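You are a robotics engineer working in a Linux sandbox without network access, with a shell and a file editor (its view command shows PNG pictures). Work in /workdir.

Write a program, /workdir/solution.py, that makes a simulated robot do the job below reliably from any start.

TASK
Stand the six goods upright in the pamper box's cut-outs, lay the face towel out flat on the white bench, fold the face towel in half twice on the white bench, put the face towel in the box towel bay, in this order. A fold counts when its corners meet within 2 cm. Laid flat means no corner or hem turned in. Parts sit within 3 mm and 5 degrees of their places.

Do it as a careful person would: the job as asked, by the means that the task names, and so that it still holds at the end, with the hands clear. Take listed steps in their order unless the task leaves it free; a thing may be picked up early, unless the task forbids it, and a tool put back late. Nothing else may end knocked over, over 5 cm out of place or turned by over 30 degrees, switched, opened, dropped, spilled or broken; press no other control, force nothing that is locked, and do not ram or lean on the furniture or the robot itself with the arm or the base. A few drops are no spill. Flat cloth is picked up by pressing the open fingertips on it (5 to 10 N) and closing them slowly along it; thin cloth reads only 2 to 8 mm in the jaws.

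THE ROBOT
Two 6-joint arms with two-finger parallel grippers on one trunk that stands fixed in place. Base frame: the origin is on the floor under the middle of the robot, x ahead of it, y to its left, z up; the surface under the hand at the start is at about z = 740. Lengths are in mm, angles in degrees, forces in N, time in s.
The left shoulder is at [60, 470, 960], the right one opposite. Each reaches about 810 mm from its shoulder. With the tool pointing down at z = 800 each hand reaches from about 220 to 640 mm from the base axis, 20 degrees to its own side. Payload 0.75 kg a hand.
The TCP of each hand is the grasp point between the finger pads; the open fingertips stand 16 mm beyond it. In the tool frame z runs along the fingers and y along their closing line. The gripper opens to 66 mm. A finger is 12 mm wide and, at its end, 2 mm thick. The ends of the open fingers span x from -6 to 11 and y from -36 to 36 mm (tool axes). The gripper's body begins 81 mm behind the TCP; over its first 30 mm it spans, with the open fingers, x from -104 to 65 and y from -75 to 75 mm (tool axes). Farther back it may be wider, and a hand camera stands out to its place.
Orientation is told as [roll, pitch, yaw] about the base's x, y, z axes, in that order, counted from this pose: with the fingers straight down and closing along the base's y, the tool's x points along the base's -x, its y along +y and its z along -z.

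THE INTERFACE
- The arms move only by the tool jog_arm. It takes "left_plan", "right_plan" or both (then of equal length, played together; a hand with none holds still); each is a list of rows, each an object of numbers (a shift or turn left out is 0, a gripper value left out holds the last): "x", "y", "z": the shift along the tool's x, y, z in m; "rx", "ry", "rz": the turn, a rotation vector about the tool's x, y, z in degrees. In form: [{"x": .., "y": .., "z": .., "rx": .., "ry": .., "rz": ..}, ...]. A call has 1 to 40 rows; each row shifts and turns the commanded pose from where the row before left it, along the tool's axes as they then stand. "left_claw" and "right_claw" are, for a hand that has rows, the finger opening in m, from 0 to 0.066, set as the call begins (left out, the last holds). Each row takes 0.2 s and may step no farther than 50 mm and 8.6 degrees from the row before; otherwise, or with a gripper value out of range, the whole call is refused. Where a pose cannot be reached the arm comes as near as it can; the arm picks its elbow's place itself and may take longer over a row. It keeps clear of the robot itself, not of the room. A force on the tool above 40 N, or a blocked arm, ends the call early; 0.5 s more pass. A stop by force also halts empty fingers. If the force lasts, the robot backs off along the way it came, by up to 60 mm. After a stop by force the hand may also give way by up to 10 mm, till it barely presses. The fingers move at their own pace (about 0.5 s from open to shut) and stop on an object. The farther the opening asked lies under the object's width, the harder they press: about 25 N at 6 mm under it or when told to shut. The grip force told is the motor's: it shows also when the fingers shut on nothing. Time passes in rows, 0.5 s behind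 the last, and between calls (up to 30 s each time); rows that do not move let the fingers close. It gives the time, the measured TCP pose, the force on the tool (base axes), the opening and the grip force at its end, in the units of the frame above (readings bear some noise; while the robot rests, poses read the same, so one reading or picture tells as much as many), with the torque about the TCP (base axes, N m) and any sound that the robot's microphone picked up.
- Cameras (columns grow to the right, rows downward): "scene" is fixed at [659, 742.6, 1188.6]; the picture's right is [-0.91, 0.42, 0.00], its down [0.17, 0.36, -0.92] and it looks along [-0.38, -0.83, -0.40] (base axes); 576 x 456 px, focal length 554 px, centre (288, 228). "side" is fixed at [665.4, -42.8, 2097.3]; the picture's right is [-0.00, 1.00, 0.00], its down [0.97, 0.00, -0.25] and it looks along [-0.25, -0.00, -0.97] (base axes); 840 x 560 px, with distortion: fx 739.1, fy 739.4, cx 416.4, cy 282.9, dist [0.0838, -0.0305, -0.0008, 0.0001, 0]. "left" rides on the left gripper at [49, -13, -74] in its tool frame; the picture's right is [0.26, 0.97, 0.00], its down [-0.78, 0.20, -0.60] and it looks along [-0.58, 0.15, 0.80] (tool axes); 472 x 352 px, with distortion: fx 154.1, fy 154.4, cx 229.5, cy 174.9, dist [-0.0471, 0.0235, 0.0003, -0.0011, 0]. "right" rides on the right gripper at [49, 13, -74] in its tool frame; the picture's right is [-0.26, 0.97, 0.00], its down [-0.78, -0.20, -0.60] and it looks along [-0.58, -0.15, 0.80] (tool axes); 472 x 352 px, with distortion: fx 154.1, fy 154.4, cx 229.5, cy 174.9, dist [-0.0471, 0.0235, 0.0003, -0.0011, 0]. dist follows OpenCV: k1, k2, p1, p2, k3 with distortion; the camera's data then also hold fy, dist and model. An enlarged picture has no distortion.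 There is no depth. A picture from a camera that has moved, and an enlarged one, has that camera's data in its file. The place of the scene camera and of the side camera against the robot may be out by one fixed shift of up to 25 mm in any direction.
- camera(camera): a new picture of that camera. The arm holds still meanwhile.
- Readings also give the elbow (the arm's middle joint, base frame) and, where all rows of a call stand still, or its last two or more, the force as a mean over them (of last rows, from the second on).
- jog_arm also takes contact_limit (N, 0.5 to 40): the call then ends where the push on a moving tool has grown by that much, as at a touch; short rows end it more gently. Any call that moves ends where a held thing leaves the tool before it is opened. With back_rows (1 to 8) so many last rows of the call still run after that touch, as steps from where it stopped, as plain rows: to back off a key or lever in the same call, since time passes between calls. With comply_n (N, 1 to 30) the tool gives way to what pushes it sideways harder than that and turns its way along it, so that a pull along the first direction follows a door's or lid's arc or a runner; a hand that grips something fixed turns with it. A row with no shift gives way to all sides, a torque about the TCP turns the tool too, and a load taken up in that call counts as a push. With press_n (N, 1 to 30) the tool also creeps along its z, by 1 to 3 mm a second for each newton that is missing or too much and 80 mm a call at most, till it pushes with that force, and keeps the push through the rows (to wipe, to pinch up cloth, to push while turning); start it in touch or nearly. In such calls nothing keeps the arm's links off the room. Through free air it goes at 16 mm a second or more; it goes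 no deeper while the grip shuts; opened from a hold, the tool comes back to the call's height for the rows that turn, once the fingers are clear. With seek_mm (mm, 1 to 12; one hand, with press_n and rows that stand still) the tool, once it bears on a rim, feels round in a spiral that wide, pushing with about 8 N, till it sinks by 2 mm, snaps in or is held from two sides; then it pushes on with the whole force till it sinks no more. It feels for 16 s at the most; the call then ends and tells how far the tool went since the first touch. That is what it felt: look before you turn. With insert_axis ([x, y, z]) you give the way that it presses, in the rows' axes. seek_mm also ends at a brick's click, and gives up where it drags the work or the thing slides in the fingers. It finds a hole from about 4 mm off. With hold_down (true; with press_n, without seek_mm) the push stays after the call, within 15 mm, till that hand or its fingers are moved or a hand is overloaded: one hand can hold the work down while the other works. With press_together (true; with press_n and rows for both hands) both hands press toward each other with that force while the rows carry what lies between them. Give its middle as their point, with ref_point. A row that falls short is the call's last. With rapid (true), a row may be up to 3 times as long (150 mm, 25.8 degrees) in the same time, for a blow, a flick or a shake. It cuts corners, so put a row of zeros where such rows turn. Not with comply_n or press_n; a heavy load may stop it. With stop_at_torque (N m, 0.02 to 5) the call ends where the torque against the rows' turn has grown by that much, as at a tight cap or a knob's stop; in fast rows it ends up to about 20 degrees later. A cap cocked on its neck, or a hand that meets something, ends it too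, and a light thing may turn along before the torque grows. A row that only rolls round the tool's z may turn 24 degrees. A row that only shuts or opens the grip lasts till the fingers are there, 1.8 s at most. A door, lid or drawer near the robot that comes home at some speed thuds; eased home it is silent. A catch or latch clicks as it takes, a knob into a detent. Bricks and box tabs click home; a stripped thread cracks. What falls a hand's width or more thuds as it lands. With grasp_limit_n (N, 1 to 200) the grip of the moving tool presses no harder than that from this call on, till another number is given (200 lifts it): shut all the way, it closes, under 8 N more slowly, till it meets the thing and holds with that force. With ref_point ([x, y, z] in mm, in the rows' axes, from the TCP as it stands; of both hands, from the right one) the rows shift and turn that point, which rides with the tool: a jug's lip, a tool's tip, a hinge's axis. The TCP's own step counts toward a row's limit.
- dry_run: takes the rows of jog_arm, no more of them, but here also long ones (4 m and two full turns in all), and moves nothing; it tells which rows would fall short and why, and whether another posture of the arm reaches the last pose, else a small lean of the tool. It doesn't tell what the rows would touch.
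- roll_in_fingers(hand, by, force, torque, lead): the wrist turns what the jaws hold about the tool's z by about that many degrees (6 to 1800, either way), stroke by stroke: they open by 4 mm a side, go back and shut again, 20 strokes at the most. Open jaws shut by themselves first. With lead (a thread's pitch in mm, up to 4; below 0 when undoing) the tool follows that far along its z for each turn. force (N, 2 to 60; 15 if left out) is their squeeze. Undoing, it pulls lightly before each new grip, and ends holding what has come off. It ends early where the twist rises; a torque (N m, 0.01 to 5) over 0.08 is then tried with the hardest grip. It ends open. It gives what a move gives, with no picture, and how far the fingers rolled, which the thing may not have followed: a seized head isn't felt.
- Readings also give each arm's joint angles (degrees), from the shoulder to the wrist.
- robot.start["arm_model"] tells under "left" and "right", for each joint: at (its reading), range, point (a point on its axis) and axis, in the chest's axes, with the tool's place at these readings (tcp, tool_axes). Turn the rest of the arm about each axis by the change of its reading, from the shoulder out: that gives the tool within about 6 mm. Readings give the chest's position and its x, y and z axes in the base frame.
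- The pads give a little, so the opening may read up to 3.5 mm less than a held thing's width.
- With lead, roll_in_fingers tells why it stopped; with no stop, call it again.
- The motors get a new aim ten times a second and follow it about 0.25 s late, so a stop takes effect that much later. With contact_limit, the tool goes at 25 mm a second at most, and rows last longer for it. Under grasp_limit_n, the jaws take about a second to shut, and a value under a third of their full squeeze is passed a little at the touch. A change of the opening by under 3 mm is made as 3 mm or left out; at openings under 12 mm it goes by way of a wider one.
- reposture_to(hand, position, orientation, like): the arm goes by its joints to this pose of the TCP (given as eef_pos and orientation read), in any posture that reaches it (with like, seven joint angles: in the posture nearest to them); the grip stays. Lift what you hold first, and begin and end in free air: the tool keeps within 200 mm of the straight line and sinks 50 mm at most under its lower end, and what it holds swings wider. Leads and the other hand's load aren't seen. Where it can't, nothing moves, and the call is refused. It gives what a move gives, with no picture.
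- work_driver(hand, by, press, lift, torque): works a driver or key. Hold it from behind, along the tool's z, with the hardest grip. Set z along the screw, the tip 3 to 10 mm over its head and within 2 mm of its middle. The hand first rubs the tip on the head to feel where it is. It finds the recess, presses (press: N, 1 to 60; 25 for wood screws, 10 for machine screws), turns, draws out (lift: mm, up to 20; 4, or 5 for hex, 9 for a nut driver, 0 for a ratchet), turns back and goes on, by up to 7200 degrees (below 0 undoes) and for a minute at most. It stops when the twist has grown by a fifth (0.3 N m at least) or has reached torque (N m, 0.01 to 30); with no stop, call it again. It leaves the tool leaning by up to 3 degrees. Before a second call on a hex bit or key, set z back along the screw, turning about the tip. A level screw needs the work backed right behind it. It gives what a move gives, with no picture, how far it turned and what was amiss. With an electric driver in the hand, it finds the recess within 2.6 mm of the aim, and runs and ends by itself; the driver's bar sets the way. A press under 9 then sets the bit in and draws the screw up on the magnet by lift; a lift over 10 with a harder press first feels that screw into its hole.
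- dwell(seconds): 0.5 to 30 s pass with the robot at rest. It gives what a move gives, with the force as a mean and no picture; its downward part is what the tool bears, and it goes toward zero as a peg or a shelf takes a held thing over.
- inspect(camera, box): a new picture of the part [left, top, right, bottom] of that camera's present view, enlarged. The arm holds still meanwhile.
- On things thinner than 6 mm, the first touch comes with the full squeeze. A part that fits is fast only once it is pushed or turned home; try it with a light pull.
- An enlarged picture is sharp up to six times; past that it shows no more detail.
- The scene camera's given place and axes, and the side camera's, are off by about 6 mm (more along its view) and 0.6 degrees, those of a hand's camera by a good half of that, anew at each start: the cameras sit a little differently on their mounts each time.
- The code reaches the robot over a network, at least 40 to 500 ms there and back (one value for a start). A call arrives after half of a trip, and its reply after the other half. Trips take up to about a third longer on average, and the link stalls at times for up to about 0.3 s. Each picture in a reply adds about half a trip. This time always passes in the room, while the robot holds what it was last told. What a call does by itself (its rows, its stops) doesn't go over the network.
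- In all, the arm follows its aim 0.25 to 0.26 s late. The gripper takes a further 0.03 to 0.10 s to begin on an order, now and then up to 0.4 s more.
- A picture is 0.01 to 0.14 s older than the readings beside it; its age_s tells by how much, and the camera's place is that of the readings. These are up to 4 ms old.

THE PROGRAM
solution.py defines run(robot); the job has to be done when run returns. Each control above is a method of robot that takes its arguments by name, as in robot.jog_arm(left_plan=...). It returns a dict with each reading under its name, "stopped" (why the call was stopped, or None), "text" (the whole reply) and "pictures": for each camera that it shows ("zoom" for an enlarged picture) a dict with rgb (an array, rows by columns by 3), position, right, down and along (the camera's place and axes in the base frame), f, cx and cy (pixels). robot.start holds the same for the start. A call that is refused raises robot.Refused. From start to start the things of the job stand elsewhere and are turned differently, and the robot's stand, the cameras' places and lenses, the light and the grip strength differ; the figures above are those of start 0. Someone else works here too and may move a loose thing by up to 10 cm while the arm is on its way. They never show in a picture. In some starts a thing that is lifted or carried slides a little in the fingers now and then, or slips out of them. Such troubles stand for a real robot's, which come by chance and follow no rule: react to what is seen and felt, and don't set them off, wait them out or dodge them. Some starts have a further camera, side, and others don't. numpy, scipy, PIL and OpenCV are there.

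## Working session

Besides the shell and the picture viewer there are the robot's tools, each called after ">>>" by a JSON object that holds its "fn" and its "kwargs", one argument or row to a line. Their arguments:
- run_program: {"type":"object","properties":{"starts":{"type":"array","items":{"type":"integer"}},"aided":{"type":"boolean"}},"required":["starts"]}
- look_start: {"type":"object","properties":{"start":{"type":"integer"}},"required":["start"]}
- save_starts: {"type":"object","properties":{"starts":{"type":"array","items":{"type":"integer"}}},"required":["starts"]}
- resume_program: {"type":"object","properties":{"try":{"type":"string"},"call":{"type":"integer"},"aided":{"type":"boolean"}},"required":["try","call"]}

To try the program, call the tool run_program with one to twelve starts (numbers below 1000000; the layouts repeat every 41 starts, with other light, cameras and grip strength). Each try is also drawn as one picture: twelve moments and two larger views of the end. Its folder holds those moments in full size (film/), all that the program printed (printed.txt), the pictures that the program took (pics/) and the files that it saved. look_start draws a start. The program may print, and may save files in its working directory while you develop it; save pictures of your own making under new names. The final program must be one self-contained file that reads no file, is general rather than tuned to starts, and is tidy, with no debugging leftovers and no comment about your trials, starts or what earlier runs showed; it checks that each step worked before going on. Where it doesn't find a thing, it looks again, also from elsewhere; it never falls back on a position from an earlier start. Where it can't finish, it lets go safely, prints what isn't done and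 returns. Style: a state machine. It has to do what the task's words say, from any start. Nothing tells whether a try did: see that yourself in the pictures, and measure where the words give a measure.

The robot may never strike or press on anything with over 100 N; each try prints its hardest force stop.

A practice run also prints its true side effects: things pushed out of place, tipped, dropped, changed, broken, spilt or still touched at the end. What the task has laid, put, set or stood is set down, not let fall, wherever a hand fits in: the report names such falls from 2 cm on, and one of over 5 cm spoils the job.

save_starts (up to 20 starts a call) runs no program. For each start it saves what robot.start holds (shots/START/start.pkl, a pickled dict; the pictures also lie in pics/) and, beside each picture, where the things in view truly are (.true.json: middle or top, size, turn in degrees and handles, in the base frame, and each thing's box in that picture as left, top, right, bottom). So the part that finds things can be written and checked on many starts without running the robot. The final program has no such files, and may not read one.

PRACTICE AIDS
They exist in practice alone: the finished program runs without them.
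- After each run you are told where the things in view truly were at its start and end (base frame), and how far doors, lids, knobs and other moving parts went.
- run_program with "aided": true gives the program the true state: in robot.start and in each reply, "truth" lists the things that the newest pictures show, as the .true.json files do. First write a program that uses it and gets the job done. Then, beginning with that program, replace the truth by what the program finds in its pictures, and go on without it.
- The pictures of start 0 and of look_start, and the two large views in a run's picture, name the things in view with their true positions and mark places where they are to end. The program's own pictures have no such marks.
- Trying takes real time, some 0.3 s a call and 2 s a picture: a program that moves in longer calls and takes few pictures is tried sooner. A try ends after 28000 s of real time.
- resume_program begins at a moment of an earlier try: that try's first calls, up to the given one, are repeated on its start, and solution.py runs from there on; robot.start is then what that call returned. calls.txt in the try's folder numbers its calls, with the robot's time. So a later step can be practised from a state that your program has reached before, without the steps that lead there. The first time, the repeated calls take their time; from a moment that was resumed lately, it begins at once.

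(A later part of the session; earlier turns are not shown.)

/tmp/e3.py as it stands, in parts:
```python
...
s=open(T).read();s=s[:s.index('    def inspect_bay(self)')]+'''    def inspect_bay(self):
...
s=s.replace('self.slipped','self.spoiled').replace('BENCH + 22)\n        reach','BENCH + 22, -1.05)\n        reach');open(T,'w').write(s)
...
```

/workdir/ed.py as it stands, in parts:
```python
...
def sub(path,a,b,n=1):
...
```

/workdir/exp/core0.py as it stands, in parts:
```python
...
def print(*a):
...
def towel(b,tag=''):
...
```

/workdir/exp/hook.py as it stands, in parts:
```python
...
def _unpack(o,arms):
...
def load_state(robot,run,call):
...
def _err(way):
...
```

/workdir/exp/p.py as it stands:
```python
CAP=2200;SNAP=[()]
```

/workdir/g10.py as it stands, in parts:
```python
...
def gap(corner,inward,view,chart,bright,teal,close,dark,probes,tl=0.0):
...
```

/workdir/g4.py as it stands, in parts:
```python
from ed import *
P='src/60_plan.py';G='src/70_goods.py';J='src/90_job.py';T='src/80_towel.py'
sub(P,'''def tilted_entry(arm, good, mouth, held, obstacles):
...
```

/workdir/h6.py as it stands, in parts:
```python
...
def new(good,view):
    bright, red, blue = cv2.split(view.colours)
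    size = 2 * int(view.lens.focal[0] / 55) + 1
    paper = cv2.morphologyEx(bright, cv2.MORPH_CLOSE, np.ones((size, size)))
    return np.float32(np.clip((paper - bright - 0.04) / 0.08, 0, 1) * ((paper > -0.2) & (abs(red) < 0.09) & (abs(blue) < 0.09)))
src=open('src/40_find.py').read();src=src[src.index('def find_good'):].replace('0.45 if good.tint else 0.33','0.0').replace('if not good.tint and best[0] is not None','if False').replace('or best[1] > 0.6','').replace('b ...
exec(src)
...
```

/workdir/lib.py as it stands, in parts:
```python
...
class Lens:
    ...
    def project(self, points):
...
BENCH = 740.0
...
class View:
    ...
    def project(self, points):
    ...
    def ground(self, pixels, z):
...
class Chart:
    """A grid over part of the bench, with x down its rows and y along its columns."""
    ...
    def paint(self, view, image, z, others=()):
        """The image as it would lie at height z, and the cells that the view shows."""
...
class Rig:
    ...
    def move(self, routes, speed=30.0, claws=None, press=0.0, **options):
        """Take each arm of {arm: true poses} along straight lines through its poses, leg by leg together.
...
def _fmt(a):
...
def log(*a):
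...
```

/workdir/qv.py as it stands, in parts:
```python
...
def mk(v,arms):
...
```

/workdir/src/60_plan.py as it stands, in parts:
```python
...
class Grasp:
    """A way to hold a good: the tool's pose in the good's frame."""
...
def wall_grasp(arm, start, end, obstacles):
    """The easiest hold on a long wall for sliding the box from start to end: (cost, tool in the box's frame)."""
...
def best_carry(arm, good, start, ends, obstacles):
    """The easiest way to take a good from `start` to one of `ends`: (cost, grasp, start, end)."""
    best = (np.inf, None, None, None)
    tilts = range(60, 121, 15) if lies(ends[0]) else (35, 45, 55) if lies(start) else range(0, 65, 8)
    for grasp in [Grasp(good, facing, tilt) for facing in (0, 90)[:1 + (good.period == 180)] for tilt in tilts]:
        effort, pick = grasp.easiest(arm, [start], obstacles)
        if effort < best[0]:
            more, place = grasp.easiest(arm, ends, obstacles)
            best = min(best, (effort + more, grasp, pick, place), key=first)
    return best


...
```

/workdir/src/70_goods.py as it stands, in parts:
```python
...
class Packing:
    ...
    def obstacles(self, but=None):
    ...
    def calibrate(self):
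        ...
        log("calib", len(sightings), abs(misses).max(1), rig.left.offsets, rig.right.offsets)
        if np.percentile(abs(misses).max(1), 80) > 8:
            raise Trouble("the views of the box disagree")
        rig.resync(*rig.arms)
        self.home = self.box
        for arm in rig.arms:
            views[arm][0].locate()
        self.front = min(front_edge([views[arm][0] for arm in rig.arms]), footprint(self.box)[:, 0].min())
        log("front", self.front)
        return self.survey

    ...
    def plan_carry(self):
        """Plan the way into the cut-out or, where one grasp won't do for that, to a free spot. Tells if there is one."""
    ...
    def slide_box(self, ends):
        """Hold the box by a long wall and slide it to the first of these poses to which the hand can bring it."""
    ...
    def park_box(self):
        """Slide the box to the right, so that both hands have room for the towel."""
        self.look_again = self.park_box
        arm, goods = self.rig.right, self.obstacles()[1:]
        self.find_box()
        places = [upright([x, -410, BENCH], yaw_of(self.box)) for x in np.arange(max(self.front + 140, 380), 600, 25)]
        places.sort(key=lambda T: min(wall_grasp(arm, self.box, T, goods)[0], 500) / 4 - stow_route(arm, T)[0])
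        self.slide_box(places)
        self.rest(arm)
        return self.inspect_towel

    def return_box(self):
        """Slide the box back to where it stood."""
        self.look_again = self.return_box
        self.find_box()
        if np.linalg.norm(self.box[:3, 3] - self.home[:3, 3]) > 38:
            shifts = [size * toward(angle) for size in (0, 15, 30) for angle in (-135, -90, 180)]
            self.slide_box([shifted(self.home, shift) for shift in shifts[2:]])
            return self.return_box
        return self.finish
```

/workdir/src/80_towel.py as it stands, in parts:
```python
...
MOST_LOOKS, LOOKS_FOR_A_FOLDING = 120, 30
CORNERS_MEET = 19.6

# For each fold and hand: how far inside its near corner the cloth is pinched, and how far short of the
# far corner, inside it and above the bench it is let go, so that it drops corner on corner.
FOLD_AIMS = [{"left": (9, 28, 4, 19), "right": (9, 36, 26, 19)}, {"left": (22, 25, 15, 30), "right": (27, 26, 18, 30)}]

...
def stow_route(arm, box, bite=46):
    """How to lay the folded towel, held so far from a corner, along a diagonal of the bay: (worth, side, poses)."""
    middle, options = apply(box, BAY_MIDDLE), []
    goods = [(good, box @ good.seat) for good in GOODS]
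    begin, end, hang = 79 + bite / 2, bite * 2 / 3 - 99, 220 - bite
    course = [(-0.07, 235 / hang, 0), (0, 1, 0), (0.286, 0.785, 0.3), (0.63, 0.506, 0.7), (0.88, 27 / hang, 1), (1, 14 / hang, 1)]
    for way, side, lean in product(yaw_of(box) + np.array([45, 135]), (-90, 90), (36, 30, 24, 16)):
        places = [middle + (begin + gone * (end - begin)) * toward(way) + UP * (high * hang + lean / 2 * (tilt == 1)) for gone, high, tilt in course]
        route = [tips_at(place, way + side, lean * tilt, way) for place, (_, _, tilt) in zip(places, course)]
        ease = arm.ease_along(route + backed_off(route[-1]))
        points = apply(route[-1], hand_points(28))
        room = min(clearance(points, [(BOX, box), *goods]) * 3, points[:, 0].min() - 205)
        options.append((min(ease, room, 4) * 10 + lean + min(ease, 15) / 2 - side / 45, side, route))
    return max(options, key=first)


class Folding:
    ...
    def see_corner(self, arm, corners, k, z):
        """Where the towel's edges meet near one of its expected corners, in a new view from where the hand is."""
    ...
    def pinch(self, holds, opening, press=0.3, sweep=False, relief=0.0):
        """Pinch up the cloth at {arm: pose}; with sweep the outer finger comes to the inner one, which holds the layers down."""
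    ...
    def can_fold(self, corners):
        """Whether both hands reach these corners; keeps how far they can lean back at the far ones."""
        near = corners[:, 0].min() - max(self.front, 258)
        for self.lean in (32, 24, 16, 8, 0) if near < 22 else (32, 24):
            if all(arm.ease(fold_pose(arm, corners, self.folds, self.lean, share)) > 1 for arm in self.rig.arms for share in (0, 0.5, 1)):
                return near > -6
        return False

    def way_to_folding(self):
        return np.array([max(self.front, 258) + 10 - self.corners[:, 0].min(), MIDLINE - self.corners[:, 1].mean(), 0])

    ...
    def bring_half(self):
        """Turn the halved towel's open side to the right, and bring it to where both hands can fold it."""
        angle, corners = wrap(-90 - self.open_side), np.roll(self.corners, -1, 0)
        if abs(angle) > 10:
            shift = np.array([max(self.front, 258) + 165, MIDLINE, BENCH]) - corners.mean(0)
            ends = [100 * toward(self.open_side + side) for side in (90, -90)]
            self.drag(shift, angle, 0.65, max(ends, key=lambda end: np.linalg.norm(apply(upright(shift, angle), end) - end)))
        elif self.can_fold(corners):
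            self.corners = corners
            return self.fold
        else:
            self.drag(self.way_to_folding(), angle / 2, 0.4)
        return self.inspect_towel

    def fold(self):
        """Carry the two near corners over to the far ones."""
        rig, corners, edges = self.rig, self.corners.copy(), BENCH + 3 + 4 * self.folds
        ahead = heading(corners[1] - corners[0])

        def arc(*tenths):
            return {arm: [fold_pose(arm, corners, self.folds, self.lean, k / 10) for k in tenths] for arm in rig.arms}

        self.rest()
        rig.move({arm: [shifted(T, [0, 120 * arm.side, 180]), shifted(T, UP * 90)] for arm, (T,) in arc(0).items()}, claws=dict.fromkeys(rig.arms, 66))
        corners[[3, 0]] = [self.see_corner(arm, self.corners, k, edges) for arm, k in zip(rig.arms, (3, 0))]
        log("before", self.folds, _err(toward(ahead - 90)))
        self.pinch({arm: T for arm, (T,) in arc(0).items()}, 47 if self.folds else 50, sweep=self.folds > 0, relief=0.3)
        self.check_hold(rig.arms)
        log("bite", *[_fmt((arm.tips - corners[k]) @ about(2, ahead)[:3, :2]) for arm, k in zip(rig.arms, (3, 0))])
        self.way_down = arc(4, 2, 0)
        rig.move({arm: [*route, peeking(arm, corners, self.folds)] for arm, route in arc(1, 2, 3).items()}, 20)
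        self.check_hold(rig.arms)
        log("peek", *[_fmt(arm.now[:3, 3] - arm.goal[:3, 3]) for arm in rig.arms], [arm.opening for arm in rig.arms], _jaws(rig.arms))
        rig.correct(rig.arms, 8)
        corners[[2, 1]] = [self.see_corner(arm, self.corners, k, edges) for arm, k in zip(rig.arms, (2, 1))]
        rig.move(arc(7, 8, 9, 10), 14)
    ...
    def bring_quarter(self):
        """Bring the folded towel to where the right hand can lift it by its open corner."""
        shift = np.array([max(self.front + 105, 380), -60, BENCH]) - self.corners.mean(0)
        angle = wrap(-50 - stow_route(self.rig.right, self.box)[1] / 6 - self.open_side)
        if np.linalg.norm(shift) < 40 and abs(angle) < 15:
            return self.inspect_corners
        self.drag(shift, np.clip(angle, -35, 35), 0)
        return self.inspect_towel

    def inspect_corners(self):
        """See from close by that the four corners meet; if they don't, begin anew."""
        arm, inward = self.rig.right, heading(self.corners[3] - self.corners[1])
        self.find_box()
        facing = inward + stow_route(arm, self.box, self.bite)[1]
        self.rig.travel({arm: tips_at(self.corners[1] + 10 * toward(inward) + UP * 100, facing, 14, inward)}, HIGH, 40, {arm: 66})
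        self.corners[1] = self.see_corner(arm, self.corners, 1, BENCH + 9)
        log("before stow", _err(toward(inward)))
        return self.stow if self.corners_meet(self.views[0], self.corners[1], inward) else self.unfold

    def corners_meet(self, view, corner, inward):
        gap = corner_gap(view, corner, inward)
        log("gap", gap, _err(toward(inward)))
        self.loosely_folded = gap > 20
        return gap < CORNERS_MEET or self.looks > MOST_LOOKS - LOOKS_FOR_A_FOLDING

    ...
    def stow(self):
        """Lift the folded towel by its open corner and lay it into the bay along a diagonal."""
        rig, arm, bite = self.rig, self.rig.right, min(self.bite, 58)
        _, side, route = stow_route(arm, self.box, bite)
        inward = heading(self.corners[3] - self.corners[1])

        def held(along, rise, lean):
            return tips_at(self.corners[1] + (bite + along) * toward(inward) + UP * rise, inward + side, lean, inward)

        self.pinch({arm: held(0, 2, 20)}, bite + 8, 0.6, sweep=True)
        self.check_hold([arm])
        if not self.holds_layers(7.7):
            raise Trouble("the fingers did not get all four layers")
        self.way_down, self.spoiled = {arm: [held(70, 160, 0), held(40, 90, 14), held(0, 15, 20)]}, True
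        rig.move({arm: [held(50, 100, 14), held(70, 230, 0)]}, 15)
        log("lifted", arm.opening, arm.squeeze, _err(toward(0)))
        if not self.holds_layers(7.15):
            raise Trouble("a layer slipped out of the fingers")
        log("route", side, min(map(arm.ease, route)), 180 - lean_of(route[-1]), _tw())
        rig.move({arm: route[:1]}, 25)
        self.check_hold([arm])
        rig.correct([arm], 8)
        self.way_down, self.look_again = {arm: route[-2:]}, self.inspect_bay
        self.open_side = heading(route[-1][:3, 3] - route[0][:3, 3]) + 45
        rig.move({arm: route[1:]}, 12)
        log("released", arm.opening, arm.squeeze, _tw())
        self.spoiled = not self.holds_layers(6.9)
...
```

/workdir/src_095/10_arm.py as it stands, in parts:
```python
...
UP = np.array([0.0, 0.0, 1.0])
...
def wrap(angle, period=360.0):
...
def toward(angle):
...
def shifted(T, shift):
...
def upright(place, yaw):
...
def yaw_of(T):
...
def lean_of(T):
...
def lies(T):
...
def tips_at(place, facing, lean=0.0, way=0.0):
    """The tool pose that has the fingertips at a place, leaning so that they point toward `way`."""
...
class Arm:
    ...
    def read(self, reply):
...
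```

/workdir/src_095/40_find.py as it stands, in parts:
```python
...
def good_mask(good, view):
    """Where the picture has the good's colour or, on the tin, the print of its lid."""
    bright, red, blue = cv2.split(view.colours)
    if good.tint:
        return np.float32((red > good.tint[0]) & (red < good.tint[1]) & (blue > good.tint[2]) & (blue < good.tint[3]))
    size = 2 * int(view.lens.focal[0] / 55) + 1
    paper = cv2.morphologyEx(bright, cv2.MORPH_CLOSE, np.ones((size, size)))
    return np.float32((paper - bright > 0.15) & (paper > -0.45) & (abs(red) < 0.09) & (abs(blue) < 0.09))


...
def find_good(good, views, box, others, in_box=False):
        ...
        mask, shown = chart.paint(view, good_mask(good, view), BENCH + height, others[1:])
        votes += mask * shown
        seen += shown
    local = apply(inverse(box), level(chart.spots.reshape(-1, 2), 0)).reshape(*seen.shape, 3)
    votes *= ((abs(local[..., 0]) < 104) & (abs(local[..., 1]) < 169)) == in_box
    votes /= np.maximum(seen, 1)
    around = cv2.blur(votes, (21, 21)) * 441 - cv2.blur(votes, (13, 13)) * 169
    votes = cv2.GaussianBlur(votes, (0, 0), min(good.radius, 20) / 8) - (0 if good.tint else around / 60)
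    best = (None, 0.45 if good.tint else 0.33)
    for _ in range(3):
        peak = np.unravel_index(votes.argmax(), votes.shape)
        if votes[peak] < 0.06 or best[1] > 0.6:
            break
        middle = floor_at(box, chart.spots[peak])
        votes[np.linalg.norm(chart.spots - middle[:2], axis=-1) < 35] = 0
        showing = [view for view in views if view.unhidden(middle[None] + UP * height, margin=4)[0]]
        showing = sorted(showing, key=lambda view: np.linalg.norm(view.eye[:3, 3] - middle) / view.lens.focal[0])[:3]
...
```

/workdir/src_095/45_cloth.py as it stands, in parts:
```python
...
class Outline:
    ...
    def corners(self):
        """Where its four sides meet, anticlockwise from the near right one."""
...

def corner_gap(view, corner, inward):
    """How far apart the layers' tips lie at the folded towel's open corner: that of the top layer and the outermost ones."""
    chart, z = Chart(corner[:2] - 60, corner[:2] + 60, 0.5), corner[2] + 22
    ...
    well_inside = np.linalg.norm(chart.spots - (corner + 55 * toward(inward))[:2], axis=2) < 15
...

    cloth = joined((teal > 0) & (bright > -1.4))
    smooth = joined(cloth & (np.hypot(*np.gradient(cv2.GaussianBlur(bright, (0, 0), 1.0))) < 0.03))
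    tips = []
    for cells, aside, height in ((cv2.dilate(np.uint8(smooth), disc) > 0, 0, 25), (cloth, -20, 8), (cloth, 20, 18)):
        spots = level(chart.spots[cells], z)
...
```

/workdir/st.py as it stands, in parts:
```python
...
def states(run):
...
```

```bash
cd /workdir && cp -r src src_097 && python3 - <<'P'
from ed import sub
sub('src/40_find.py','''    return np.float32((paper - bright > 0.15) & (paper > -0.45) & (abs(red) < 0.09) & (abs(blue) < 0.09))''','''    return np.float32(np.clip((paper - bright - 0.04) / 0.08, 0, 1) * ((paper > -0.2) & (abs(red) < 0.09) & (abs(blue) < 0.09)))''')
sub('src/40_find.py','0.45 if good.tint else 0.33','0.45 if good.tint else 0.39')
sub('src/45_cloth.py','bright > -1.4','bright > -1.7')
sub('src/60_plan.py','''    for grasp in [Grasp(good, facing, tilt) for facing in (0, 90)[:1 + (good.period == 180)] for tilt in tilts]:''','''    facings = (0, 90) if good.period == 180 or good.period == 60 and lies(start) else (0,)
    for grasp in [Grasp(good, facing, tilt) for facing in facings for tilt in tilts]:''')
T='src/80_towel.py'
sub(T,'"left": (9, 28, 4, 19)','"left": (9, 23, 4, 19)')
sub(T,'''along a diagonal of the bay: (worth, side, poses)."""''','''along a diagonal of the bay: (worth, poses)."""''')
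sub(T,'''    course = [(-0.07, 235 / hang, 0), (0, 1, 0), (0.286, 0.785, 0.3), (0.63, 0.506, 0.7), (0.88, 27 / hang, 1), (1, 14 / hang, 1)]
    for way, side, lean in product(yaw_of(box) + np.array([45, 135]), (-90, 90), (36, 30, 24, 16)):
        places = [middle + (begin + gone * (end - begin)) * toward(way) + UP * (high * hang + lean / 2 * (tilt == 1)) for gone, high, tilt in course]
        route = [tips_at(place, way + side, lean * tilt, way) for place, (_, _, tilt) in zip(places, course)]
''','''    for way, lean in product(yaw_of(box) + np.array([45, 135]), (36, 30, 24, 16)):
        course = [(-0.07, 235, 0), (0, hang, 0), (0.286, 0.785 * hang, 0.3), (0.63, 0.506 * hang, 0.7),
                  (0.88, 27 + lean / 2, 1), (1, 14 + lean / 2, 1)]
        route = [tips_at(middle + (begin + gone * (end - begin)) * toward(way) + UP * rise, way - 90, lean * tilt, way)
                 for gone, rise, tilt in course]
''')
sub(T,'min(ease, 15) / 2 - side / 45, side, route))','min(ease, 15) / 2, route))')
sub(T,'wrap(-50 - stow_route(self.rig.right, self.box)[1] / 6 - self.open_side)','wrap(-35 - self.open_side)')
sub(T,'''        facing = inward + stow_route(arm, self.box, self.bite)[1]
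''','')
sub(T,'UP * 100, facing, 14, inward)','UP * 100, inward - 90, 14, inward)')
sub(T,'''        _, side, route = stow_route(arm, self.box, bite)
''','''        route = stow_route(arm, self.box, bite)[1]
''')
sub(T,'inward + side, lean, inward)','inward - 90, lean, inward)')
sub(T,'log("route", side,','log("route", -90,')
sub(T,'''        near = corners[:, 0].min() - max(self.front, 258)''','''        near = corners[:, 0].min() - self.nearest''')
sub(T,'''max(self.front, 258) + 10 - self''','''self.nearest + 10 - self''')
sub(T,'''max(self.front, 258) + 165''','''self.nearest + 165''')
sub(T,'''        rig.move({arm: [shifted(T, [0, 120 * arm.side, 180]), shifted(T, UP * 90)] for arm, (T,) in arc(0).items()}, claws=dict.fromkeys(rig.arms, 66))
        corners[[3, 0]] = [self.see_corner(arm, self.corners, k, edges) for arm, k in zip(rig.arms, (3, 0))]
        log("before", self.folds, _err(toward(ahead - 90)))
        self.pinch({arm: T for arm, (T,) in arc(0).items()}, 47 if self.folds else 50, sweep=self.folds > 0, relief=0.3)
''','''        approach = {arm: [shifted(T, [0, 120 * arm.side, 180]), shifted(T, UP * 90)] for arm, (T,) in arc(0).items()}
        try:
            rig.move(approach, claws=dict.fromkeys(rig.arms, 66))
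            corners[[3, 0]] = [self.see_corner(arm, self.corners, k, edges) for arm, k in zip(rig.arms, (3, 0))]
            log("before", self.folds, _err(toward(ahead - 90)))
            self.pinch({arm: T for arm, (T,) in arc(0).items()}, 47 if self.folds else 50, sweep=self.folds > 0, relief=0.3)
        except Stopped:
            self.nearest = max(self.nearest, min(corners[:, 0].min() + 12, 285))
            raise
''')
G='src/70_goods.py'
sub(G,'''        log("front", self.front)
''','''        self.nearest = max(self.front, 258)
        log("front", self.front)
''')
sub(G,'''        """Slide the box to the right, so that both hands have room for the towel."""''','''        """Slide the box to the right, so that both hands have room for the towel and the bay is in easy reach."""''')
sub(G,'''        places = [upright([x, -410, BENCH], yaw_of(self.box)) for x in np.arange(max(self.front + 140, 380), 600, 25)]
        places.sort(key=lambda T: min(wall_grasp(arm, self.box, T, goods)[0], 500) / 4 - stow_route(arm, T)[0])
        self.slide_box(places)
''','''        places = []
        for x, angle in product(np.arange(max(self.front + 140, 380), 600, 25), (0, 8, 16, 23, -8, -16)):
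            T = upright([x, -410, BENCH], yaw_of(self.home) + angle)
            places.append((min(wall_grasp(arm, self.box, T, goods)[0], 500) / 4 + abs(angle) / 2 - stow_route(arm, T)[0], T))
        self.slide_box([T for _, T in sorted(places, key=first)])
''')
sub(G,'''        if np.linalg.norm(self.box[:3, 3] - self.home[:3, 3]) > 38:''','''        if np.linalg.norm(self.box[:3, 3] - self.home[:3, 3]) > 38 or abs(wrap(yaw_of(self.box) - yaw_of(self.home))) > 15:''')
P
grep -n "class Stopped" -A3 src/10_arm.py; ./build.sh exp/p.py && cat > h7.py <<'P'
exec(open('qv.py').read())
import time
job,_=load_state(None,'097_start106',135);print(_,job.good.name,_fmt(job.loose[job.good]));t=time.time()
print(job.plan_carry(),job.to_box,job.grasp.tilt,job.grasp.width,_fmt(job.target),time.time()-t)
for run in sorted(glob.glob('runs/09[57]_*')):
    run=run[5:];c=[s[0] for s in states(run) if s[1]=='park_box']
    if not c: continue
    job,_=load_state(None,run,c[0]);job.find_box=lambda:0;job.rest=lambda *a:0;arm=job.rig.right;t=time.time()
    def sb(ends):
        T=ends[0];w,r=stow_route(arm,T);g=job.obstacles()[1:];wg=wall_grasp(arm,job.box,T,g)[0]
        job.box=T;back=[wall_grasp(arm,T,shifted(job.home,s*toward(a)),job.obstacles()[1:])[0] for s,a in ((0,0),(15,180),(30,-135))]
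        print(run,'front %d home %d -> x %d yaw %d worth %d lean %d wall %.1f'%(job.front,yaw_of(job.home),T[0,3],yaw_of(T),w,180-lean_of(r[-1]),wg),'back',_fmt(back),'%.1fs'%(time.time()-t))
    job.slide_box=sb;job.park_box()
P
python3 - < h7.py
```

```text
11:class Stopped(Trouble):
12-    """A move that the robot ended early."""
13-
14-
choose beeswax candle [363.7 -531.3 762.0 yaw -102.0 lean 90.0]
True False 55 50.8 [540.0 -540.0 740.0 yaw 180.0 lean 0.0] 0.01689887046813965
095_start122 front 298 home -105 -> x 513 yaw -89 worth 83 lean 36 wall 3.9 back [8.17 7.71 7.28] 1.0s
095_start74 front 224 home 88 -> x 380 yaw 88 worth 83 lean 36 wall 4.2 back [4.61 4.61 4.61] 1.2s
095_start75 front 224 home -92 -> x 530 yaw -92 worth 81 lean 36 wall 4.0 back [7.58 7.09 6.6] 1.2s
095_start76 front 216 home 71 -> x 405 yaw 71 worth 83 lean 35 wall 4.7 back [6.92 6.71 6.71] 1.2s
095_start77 front 218 home 109 -> x 380 yaw 109 worth 81 lean 36 wall 4.8 back [6.41 6.28 6.28] 1.2s
095_start78 front 248 home -95 -> x 538 yaw -95 worth 81 lean 36 wall 4.0 back [6.24 6.11 6.03] 1.2s
095_start79 front 220 home 103 -> x 380 yaw 103 worth 82 lean 36 wall 4.7 back [6.82 6.51 6.23] 1.2s
095_start80 front 220 home 83 -> x 380 yaw 83 worth 83 lean 36 wall 4.9 back [6.79 6.62 6.62] 1.2s
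095_start93 front 216 home -114 -> x 530 yaw -91 worth 82 lean 36 wall 4.3 back [6.4 6.26 6.07] 1.2s
095_start96 front 214 home -89 -> x 505 yaw -89 worth 83 lean 36 wall 3.9 back [7.52 7.06 6.59] 1.2s
095_start99 front 218 home -94 -> x 480 yaw -86 worth 83 lean 36 wall 3.9 back [4.76 4.52 4.19] 1.2s
097_start100 front 222 home -113 -> x 505 yaw -90 worth 83 lean 36 wall 4.5 back [8.37 7.62 6.87] 1.2s
097_start101 front 222 home -98 -> x 505 yaw -90 worth 83 lean 36 wall 3.9 back [5.88 5.77 4.92] 1.2s
097_start102 front 218 home -91 -> x 530 yaw -91 worth 82 lean 36 wall 4.0 back [7.13 6.77 6.44] 1.2s
097_start103 front 216 home 100 -> x 380 yaw 100 worth 81 lean 36 wall 6.9 back [9.09 8.07 7.0] 1.2s
097_start104 front 240 home 81 -> x 380 yaw 81 worth 83 lean 36 wall 4.8 back [6.81 6.81 6.81] 1.3s
097_start105 front 220 home -66 -> x 430 yaw -66 worth 83 lean 36 wall 4.0 back [7.95 7.62 7.24] 1.3s
097_start106 front 224 home -94 -> x 530 yaw -94 worth 80 lean 36 wall 4.0 back [6.22 6.12 5.98] 1.2s
097_start107 front 220 home 98 -> x 380 yaw 98 worth 81 lean 36 wall 5.2 back [7.25 6.88 6.43] 1.2s
097_start108 front 224 home -81 -> x 455 yaw -81 worth 83 lean 36 wall 4.0 back [6.73 6.52 6.25] 1.2s
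097_start109 front 218 home -88 -> x 480 yaw -88 worth 83 lean 36 wall 3.8 back [7.28 6.88 6.5] 1.2s
097_start110 front 210 home -77 -> x 455 yaw -77 worth 83 lean 36 wall 3.8 back [5.99 5.91 5.59] 1.2s
097_start111 front 222 home -87 -> x 480 yaw -87 worth 83 lean 36 wall 3.8 back [inf 15.41 13.25] 1.2s
```

```bash
cd /workdir && sed -n 1,6p g10.py > h8.py && sed -n '/^def gap/,/return max/p' g10.py >> h8.py && cat >> h8.py <<'P'
ims=[]
for b,c,inw,t,w,ch,br,te,run in W:
    if not b: continue
    print(run,t,[round(gap(c,inw,w,ch,br,te,1,-1.7,p),1) for p in (((-20,8),(20,18)),((-30,8),(0,18),(33,10)),((-30,8),(0,14),(40,14)))])
for r,call,st,c,inw,g,t,v,a in D:
    if st=='inspect_bay' and 19<t<40:
        arm=object.__new__(Arm);arm.__dict__.update(_unpack(a,{'right':arm}));w=mk(v,{'right':arm})
        chart=Chart(c[:2]-50,c[:2]+50,0.25);im=chart.paint(w,np.float32(w.rgb),c[2]+22)[0]
        im=np.uint8(np.clip((im/255)**0.6*255,0,255))[...,::-1].copy()
        C=np.array(v['towel']['own_corners'],float)
        for k in np.argsort(C[:,2]):
            p=w.ground(w.project(C[k][None]),c[2]+22)[0,:2];q=((p-chart.low)/chart.cell).astype(int)
            cv2.circle(im,(int(q[1]),int(q[0])),3,(0,0,255),-1);cv2.putText(im,str(int(C[k,2]-740)),(int(q[1])+4,int(q[0])),0,0.4,(0,0,255))
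        cv2.putText(im,r[4:]+' %.1f'%t,(5,15),0,0.5,(255,255,255));ims.append(im[:400,:400])
cv2.imwrite('dbg/bay4.png',np.hstack(ims))
P
python3 - < h8.py
```

```text
(no output)
```

View /workdir/dbg/bay4.png

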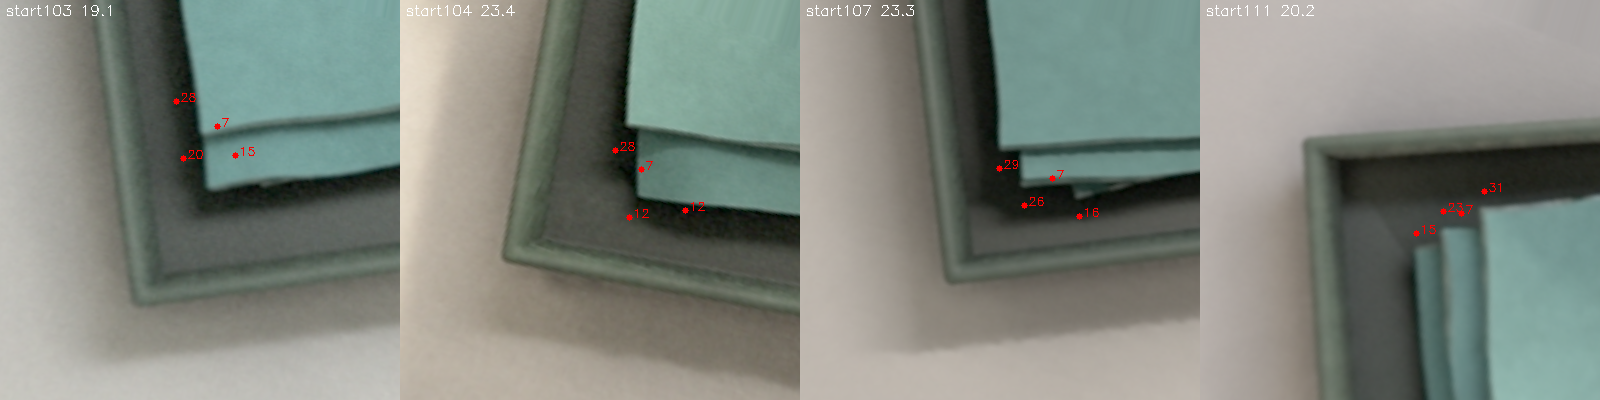

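```bash
cd /workdir && sed -n 1,7p g10.py > h8.py && sed -n '/^def gap/,/return max/p' g10.py >> h8.py && cat >> h8.py <<'P'
for b,c,inw,t,w,ch,br,te,run in W:
    if not b: continue
    print(run,t,[round(gap(c,inw,w,ch,br,te,cl,-1.7,p),1) for cl in (1,9) for p in (((-20,8),(20,18)),((-30,8),(0,18),(33,10)),((-30,8),(0,14),(40,14)))])
P
python3 - < h8.py | sed 's/np.float64//g'
```

```text
095_start122 19.0 [(12.7), (12.8), (12.5), (12.7), (12.8), (12.5)]
095_start75 13.2 [(15.5), (15.4), (15.8), (15.5), (15.4), (15.8)]
095_start76 15.2 [(16.8), (16.9), (16.8), (16.8), (16.9), (16.8)]
095_start77 15.6 [(15.9), (16.5), (16.8), (15.9), (16.5), (16.8)]
095_start79 16.6 [(11.0), (11.4), (11.6), (11.0), (11.4), (11.6)]
095_start80 15.0 [(12.9), (12.9), (12.9), (12.9), (12.9), (12.9)]
095_start96 18.0 [(8.2), (8.5), (8.3), (8.2), (8.5), (8.3)]
095_start99 13.9 [(14.4), (14.3), (14.5), (14.4), (14.3), (14.5)]
097_start102 12.6 [(13.3), (13.8), (13.6), (13.3), (13.8), (13.6)]
097_start103 19.1 [(14.9), (14.9), (16.0), (14.9), (14.9), (16.0)]
097_start104 23.4 [(17.9), (20.5), (20.5), (17.9), (20.5), (20.5)]
097_start105 18.4 [(21.5), (22.4), (22.0), (21.5), (22.4), (22.0)]
097_start105 16.3 [(16.6), (16.8), (16.7), (16.6), (16.8), (16.7)]
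097_start106 12.0 [(14.4), (14.7), (15.2), (14.4), (14.7), (15.2)]
097_start107 23.3 [(10.8), (12.8), (35.7), (10.8), (12.8), (35.7)]
097_start108 12.8 [(12.3), (15.0), (14.7), (12.3), (15.0), (14.7)]
097_start109 18.7 [(13.0), (12.8), (16.3), (13.0), (12.8), (16.3)]
097_start111 20.2 [(21.5), (22.0), (21.7), (21.5), (22.0), (57.7)]
097_start111 12.1 [(12.3), (14.2), (16.9), (12.3), (14.2), (16.9)]
```

```bash
cd /workdir && python3 - <<'P'
from ed import sub
C='src/45_cloth.py';T='src/80_towel.py'
sub(C,'''def corner_gap(view, corner, inward):
    """How far apart the layers' tips lie at the folded towel's open corner: that of the top layer and the outermost ones."""''','''def corner_gap(view, corner, inward, probes):
    """How far apart the layers' tips lie at the folded towel's open corner.

    These are the top layer's tip and, for each probe (angle to the diagonal, height), the tip that stands out farthest that way.
    """''')
sub(C,'''((cv2.dilate(np.uint8(smooth), disc) > 0, 0, 25), (cloth, -20, 8), (cloth, 20, 18)):''','''[(cv2.dilate(np.uint8(smooth), disc) > 0, 0, 25), *[(cloth, *probe) for probe in probes]]:''')
sub(T,'''        gap = corner_gap(view, corner, inward)''','''        gap = corner_gap(view, corner, inward, BAY_PROBES if self.stowed else BENCH_PROBES)''')
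sub(T,'''CORNERS_MEET = 19.6
''','''CORNERS_MEET = 19.6
BENCH_PROBES, BAY_PROBES = [(-20, 8), (20, 18)], [(-30, 8), (0, 18), (33, 10)]
''')
P
cat src/10_arm.py
```

```text
# ------------------------------------------------------------------ geometry

UP = np.array([0.0, 0.0, 1.0])
FINGERTIPS = np.array([3.4, 0.0, 16.0])


class Trouble(Exception):
    """A step that did not work; the state machine decides how to go on."""


class Stopped(Trouble):
    """A move that the robot ended early."""


def first(entry):
    return entry[0]


def unit(v):
    return np.asarray(v, float) / (np.linalg.norm(v, axis=-1, keepdims=True) + 1e-12)


def wrap(angle, period=360.0):
    return (angle + period / 2) % period - period / 2


def heading(v):
    return float(np.degrees(np.arctan2(v[1], v[0])))


def toward(angle):
    return np.array([np.cos(np.radians(angle)), np.sin(np.radians(angle)), 0.0])


def at_height(p, z):
    return np.array([p[0], p[1], z], float)


def turn(vector):
    return Rotation.from_rotvec(vector, degrees=True).as_matrix()


def turn_vector(matrix):
    return Rotation.from_matrix(matrix).as_rotvec(degrees=True)


def pose(place=(0, 0, 0), axes=None):
    T = np.eye(4)
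    T[:3, 3] = place
    if axes is not None:
        T[:3, :3] = axes
    return T


def about(axis, angle):
    """The pose that is turned about axis 0, 1 or 2."""
    c, s = np.cos(np.radians(angle)), np.sin(np.radians(angle))
    i, j = (axis + 1) % 3, (axis + 2) % 3
    T = np.eye(4)
    T[i, i], T[i, j], T[j, i], T[j, j] = c, -s, s, c
    return T


def inverse(T):
    return pose(-T[:3, :3].T @ T[:3, 3], T[:3, :3].T)


def apply(T, points):
    return np.asarray(points, float) @ T[:3, :3].T + T[:3, 3]


def shifted(T, shift):
    return pose(T[:3, 3] + shift, T[:3, :3])


def nudge(change):
    """The pose made of a shift and a turn vector."""
    return pose(change[:3], turn(change[3:]))


def difference(A, B):
    """The shift and the turn vector that lead from A to B, in the axes of A."""
    change = inverse(A) @ B
    return np.concatenate([change[:3, 3], turn_vector(change[:3, :3])])


def upright(place, yaw):
    return pose(place) @ about(2, yaw)


def yaw_of(T):
    return heading(T[:2, 0])


def lean_of(T):
    return float(np.degrees(np.arccos(np.clip(T[2, 2], -1, 1))))


def lies(T):
    return lean_of(T) > 45


def blend(A, B, share):
    part = turn(turn_vector(B[:3, :3] @ A[:3, :3].T) * share)
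    return pose(A[:3, 3] + share * (B[:3, 3] - A[:3, 3]), part @ A[:3, :3])


def tool(place, facing, tilt=0.0):
    """A tool pose whose camera looks along `facing`; with tilt the fingers point that way too."""
    return pose(place) @ about(2, facing) @ about(1, 180 - tilt)


def tips_at(place, facing, lean=0.0, way=0.0):
    """The tool pose that has the fingertips at a place, leaning so that they point toward `way`."""
    return pose(place, turn(lean * toward(way - 90))) @ tool([0, 0, 0], facing) @ pose(-FINGERTIPS)


# ------------------------------------------------------------------ arms


def told_pose(picture):
    axes = Rotation.from_matrix(np.transpose([picture["right"], picture["down"], picture["along"]]))
    return pose(picture["position"], axes.as_matrix())


class Lens:
    """How points in a camera's frame map to its pixels."""

    def __init__(self, picture):
        self.size = np.array(np.shape(picture["rgb"])[1::-1])
        self.focal = np.array([picture["f"], picture.get("fy", picture["f"])])
        self.centre = np.array([picture["cx"], picture["cy"]])
        self.dist = np.array(picture.get("dist", np.zeros(5)), float)

    def project(self, points):
        x, y = np.moveaxis(points[..., :2] / np.maximum(points[..., 2:], 1e-3), -1, 0).clip(-9, 9)
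        k1, k2, p1, p2, k3 = self.dist
        r2 = np.minimum(x * x + y * y, 4)
        scale = 1 + r2 * (k1 + r2 * (k2 + r2 * k3))
        bent = [x * scale + 2 * p1 * x * y + p2 * (r2 + 2 * x * x), y * scale + p1 * (r2 + 2 * y * y) + 2 * p2 * x * y]
        return np.stack(bent, -1) * self.focal + self.centre

    def rays(self, pixels):
        flat = (np.reshape(pixels, (-1, 1, 2)) - self.centre) / self.focal
        straight = cv2.undistortPoints(flat, np.eye(3), self.dist)[:, 0]
        return unit(np.column_stack([straight, np.ones(len(straight))]))


class Arm:
    """Kinematics and state of one arm.

    The joints are: azimuth, lean of the upper arm, bend of the elbow, roll of the forearm, pitch
    and roll of the wrist. They truly stand `offsets` away from where the motors read them. `goal`
    is the true pose that is wanted and `aim` what the robot was told to get there.
    """

    def __init__(self, name, start):
        model = start["arm_model"][name]
        points = np.array(model["point"]) + start["chest position"]
        self.name = name
        self.side = 1 if name == "left" else -1
        self.shoulder = points[1]
        self.upper = np.linalg.norm(points[3] - points[1])
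        self.fore = np.linalg.norm(points[5] - points[3])
        self.hand = np.linalg.norm(np.array(model["tcp"]) - model["point"][5])
        self.offsets = np.zeros(6)
        self.read(start)
        self.camera = self.camera_as_told = inverse(self.reading) @ told_pose(start["pictures"][name])
        self.lens = Lens(start["pictures"][name])
        self.halt()
        used = [0, 1, 3, 4, 5, 6]
        zero = np.array(model["at"])[used] - self.joints(self.reading)
        zero[[0, 3, 5]] = 0
        self.limits = np.array(model["range"])[used] - zero[:, None]

    def read(self, reply):
        angles = Rotation.from_euler("xyz", reply[self.name + "_orientation"], degrees=True)
        self.reading = pose(reply[self.name + "_eef_pos"], angles.as_matrix()) @ about(1, 180)
        self.force = np.array(reply[self.name + "_contact_force"])
        self.opening = reply[self.name + "_gripper_width"]
        self.squeeze = reply[self.name + "_grip_force"]

    def forward(self, q):
        elbow = upright(self.shoulder, q[0]) @ about(1, q[1]) @ pose(UP * self.upper)
        wrist = elbow @ about(1, q[2]) @ pose(UP * self.fore)
        return wrist @ about(2, q[3]) @ about(1, q[4]) @ about(2, q[5]) @ pose(UP * self.hand)

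    def wrist(self, T):
        return T[:3, 3] - self.hand * T[:3, 2] - self.shoulder

    def forearm(self, T):
        """Points from the wrist toward the elbow."""
        azimuth, lean = self.joints(T)[:2]
        elbow = apply(about(2, azimuth) @ about(1, lean), UP * self.upper)
        return self.shoulder + np.linspace(self.wrist(T), elbow, 6)[:4]

    def joints(self, T):
        w = self.wrist(T)
        a, b, d = self.upper, self.fore, np.linalg.norm(w)
        bend = np.arccos(np.clip((d * d - a * a - b * b) / (2 * a * b), -1, 1))
        lean = np.arctan2(np.hypot(w[0], w[1]), w[2]) - np.arctan2(b * np.sin(bend), a + b * np.cos(bend))
        R = (about(2, heading(w)) @ about(1, np.degrees(lean + bend)))[:3, :3].T @ T[:3, :3]
        rest = np.arctan2(R[1, 2], R[0, 2]), np.arccos(np.clip(R[2, 2], -1, 1)), np.arctan2(R[2, 1], -R[2, 0])
        return np.array([heading(w), *np.degrees([lean, bend, *rest])])

    def ease(self, T):
        """Degrees by which the pose stays off joint limits, a straight elbow and a straight wrist."""
        q = self.joints(T) - self.offsets
        room = np.minimum(q - self.limits[:, 0], self.limits[:, 1] - q).min()
        beyond = max(0.0, np.linalg.norm(self.wrist(T)) - self.upper - self.fore)
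        return min(room - 3, (q[2] - 18) / 2, q[4] - 15, 100 - abs(q[3])) - beyond

    def ease_along(self, poses):
        """The least ease of poses between which the wrist must not roll the long way round."""
        rolls = [self.joints(T)[5] for T in poses]
        return min(100 - abs(np.diff(rolls)).max(initial=0), *map(self.ease, poses))

    def within_reach(self, T):
        """The pose, drawn toward the shoulder if the elbow would have to be straight."""
        w = self.wrist(T)
        most = np.sqrt(max((self.upper + self.fore - 6) ** 2 - w[2] ** 2, 1))
        return shifted(T, -toward(heading(w)) * max(0.0, np.hypot(w[0], w[1]) - most))

    def reaching(self, place, facing, least=0):
        """The pose with the fingertips at a place that leans outward no more than the reach demands."""
        tried = []
        for lean, inward in product(range(least, 60, 5), (0, 25, 50)):
            T = tips_at(place, facing, lean, self.bearing(place) - self.side * inward)
            tried.append((self.ease(T), T))
            if tried[-1][0] > 4:
                break
        return max(tried, key=first)[1]

    def leg(self, A, B):
        """The way from A to B as a function of the share gone; wide turns go the way the joints can."""
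        a, b = self.joints(A), self.joints(B)
        if abs(b[5] - a[5]) < 100:
            return lambda share: blend(A, B, share)
        return lambda share: pose(blend(A, B, share)[:3, 3], self.forward(a + share * (b - a))[:3, :3])

    def bearing(self, place):
        return heading(np.asarray(place)[:2] - self.shoulder[:2])

    def distance(self, place):
        return float(np.linalg.norm(np.asarray(place)[:2] - self.shoulder[:2]))

    def truly(self, reading):
        return self.forward(self.joints(reading) + self.offsets)

    @property
    def now(self):
        return self.truly(self.reading)

    @property
    def tips(self):
        return apply(self.now, FINGERTIPS)

    def halt(self):
        self.aim, self.goal = self.reading, self.now
        self.trim, self.slack = np.zeros(6), np.zeros(6)

    def command(self, T, press=0.0):
        """The aim for the next goal: each joint is told to lead by what weight and friction take away."""
        q = self.joints(self.within_reach(T))
        lever = self.distance(T[:3, 3] - 100 * T[:3, 2]) / 1000
        lead = np.array([0.15, 0.26 - lever + press, -0.11, 0.2, 0.27, 0.22])
        play = np.array([0.28, 3.6 * lever - 0.13, 0.9, 0.36, 0.48, 0.45])
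        self.slack = np.clip(self.slack + 5 * (q - self.joints(self.within_reach(self.goal))), -play, 0)
        self.goal = T
        return self.within_reach(self.forward(q - self.offsets + lead + self.slack + self.trim))

    def learn(self, gain=1.0):
        """Make later aims allow for what the joints now lack, in free air."""
        lack = self.joints(self.within_reach(self.goal)) - self.joints(self.now)
        self.trim = (self.trim + gain * lack).clip(-1.2, 1.2)


def row(before, after):
    values = difference(before, after) / [1000, 1000, 1000, 1, 1, 1]
    return dict(zip(("x", "y", "z", "rx", "ry", "rz"), map(float, values)))
```

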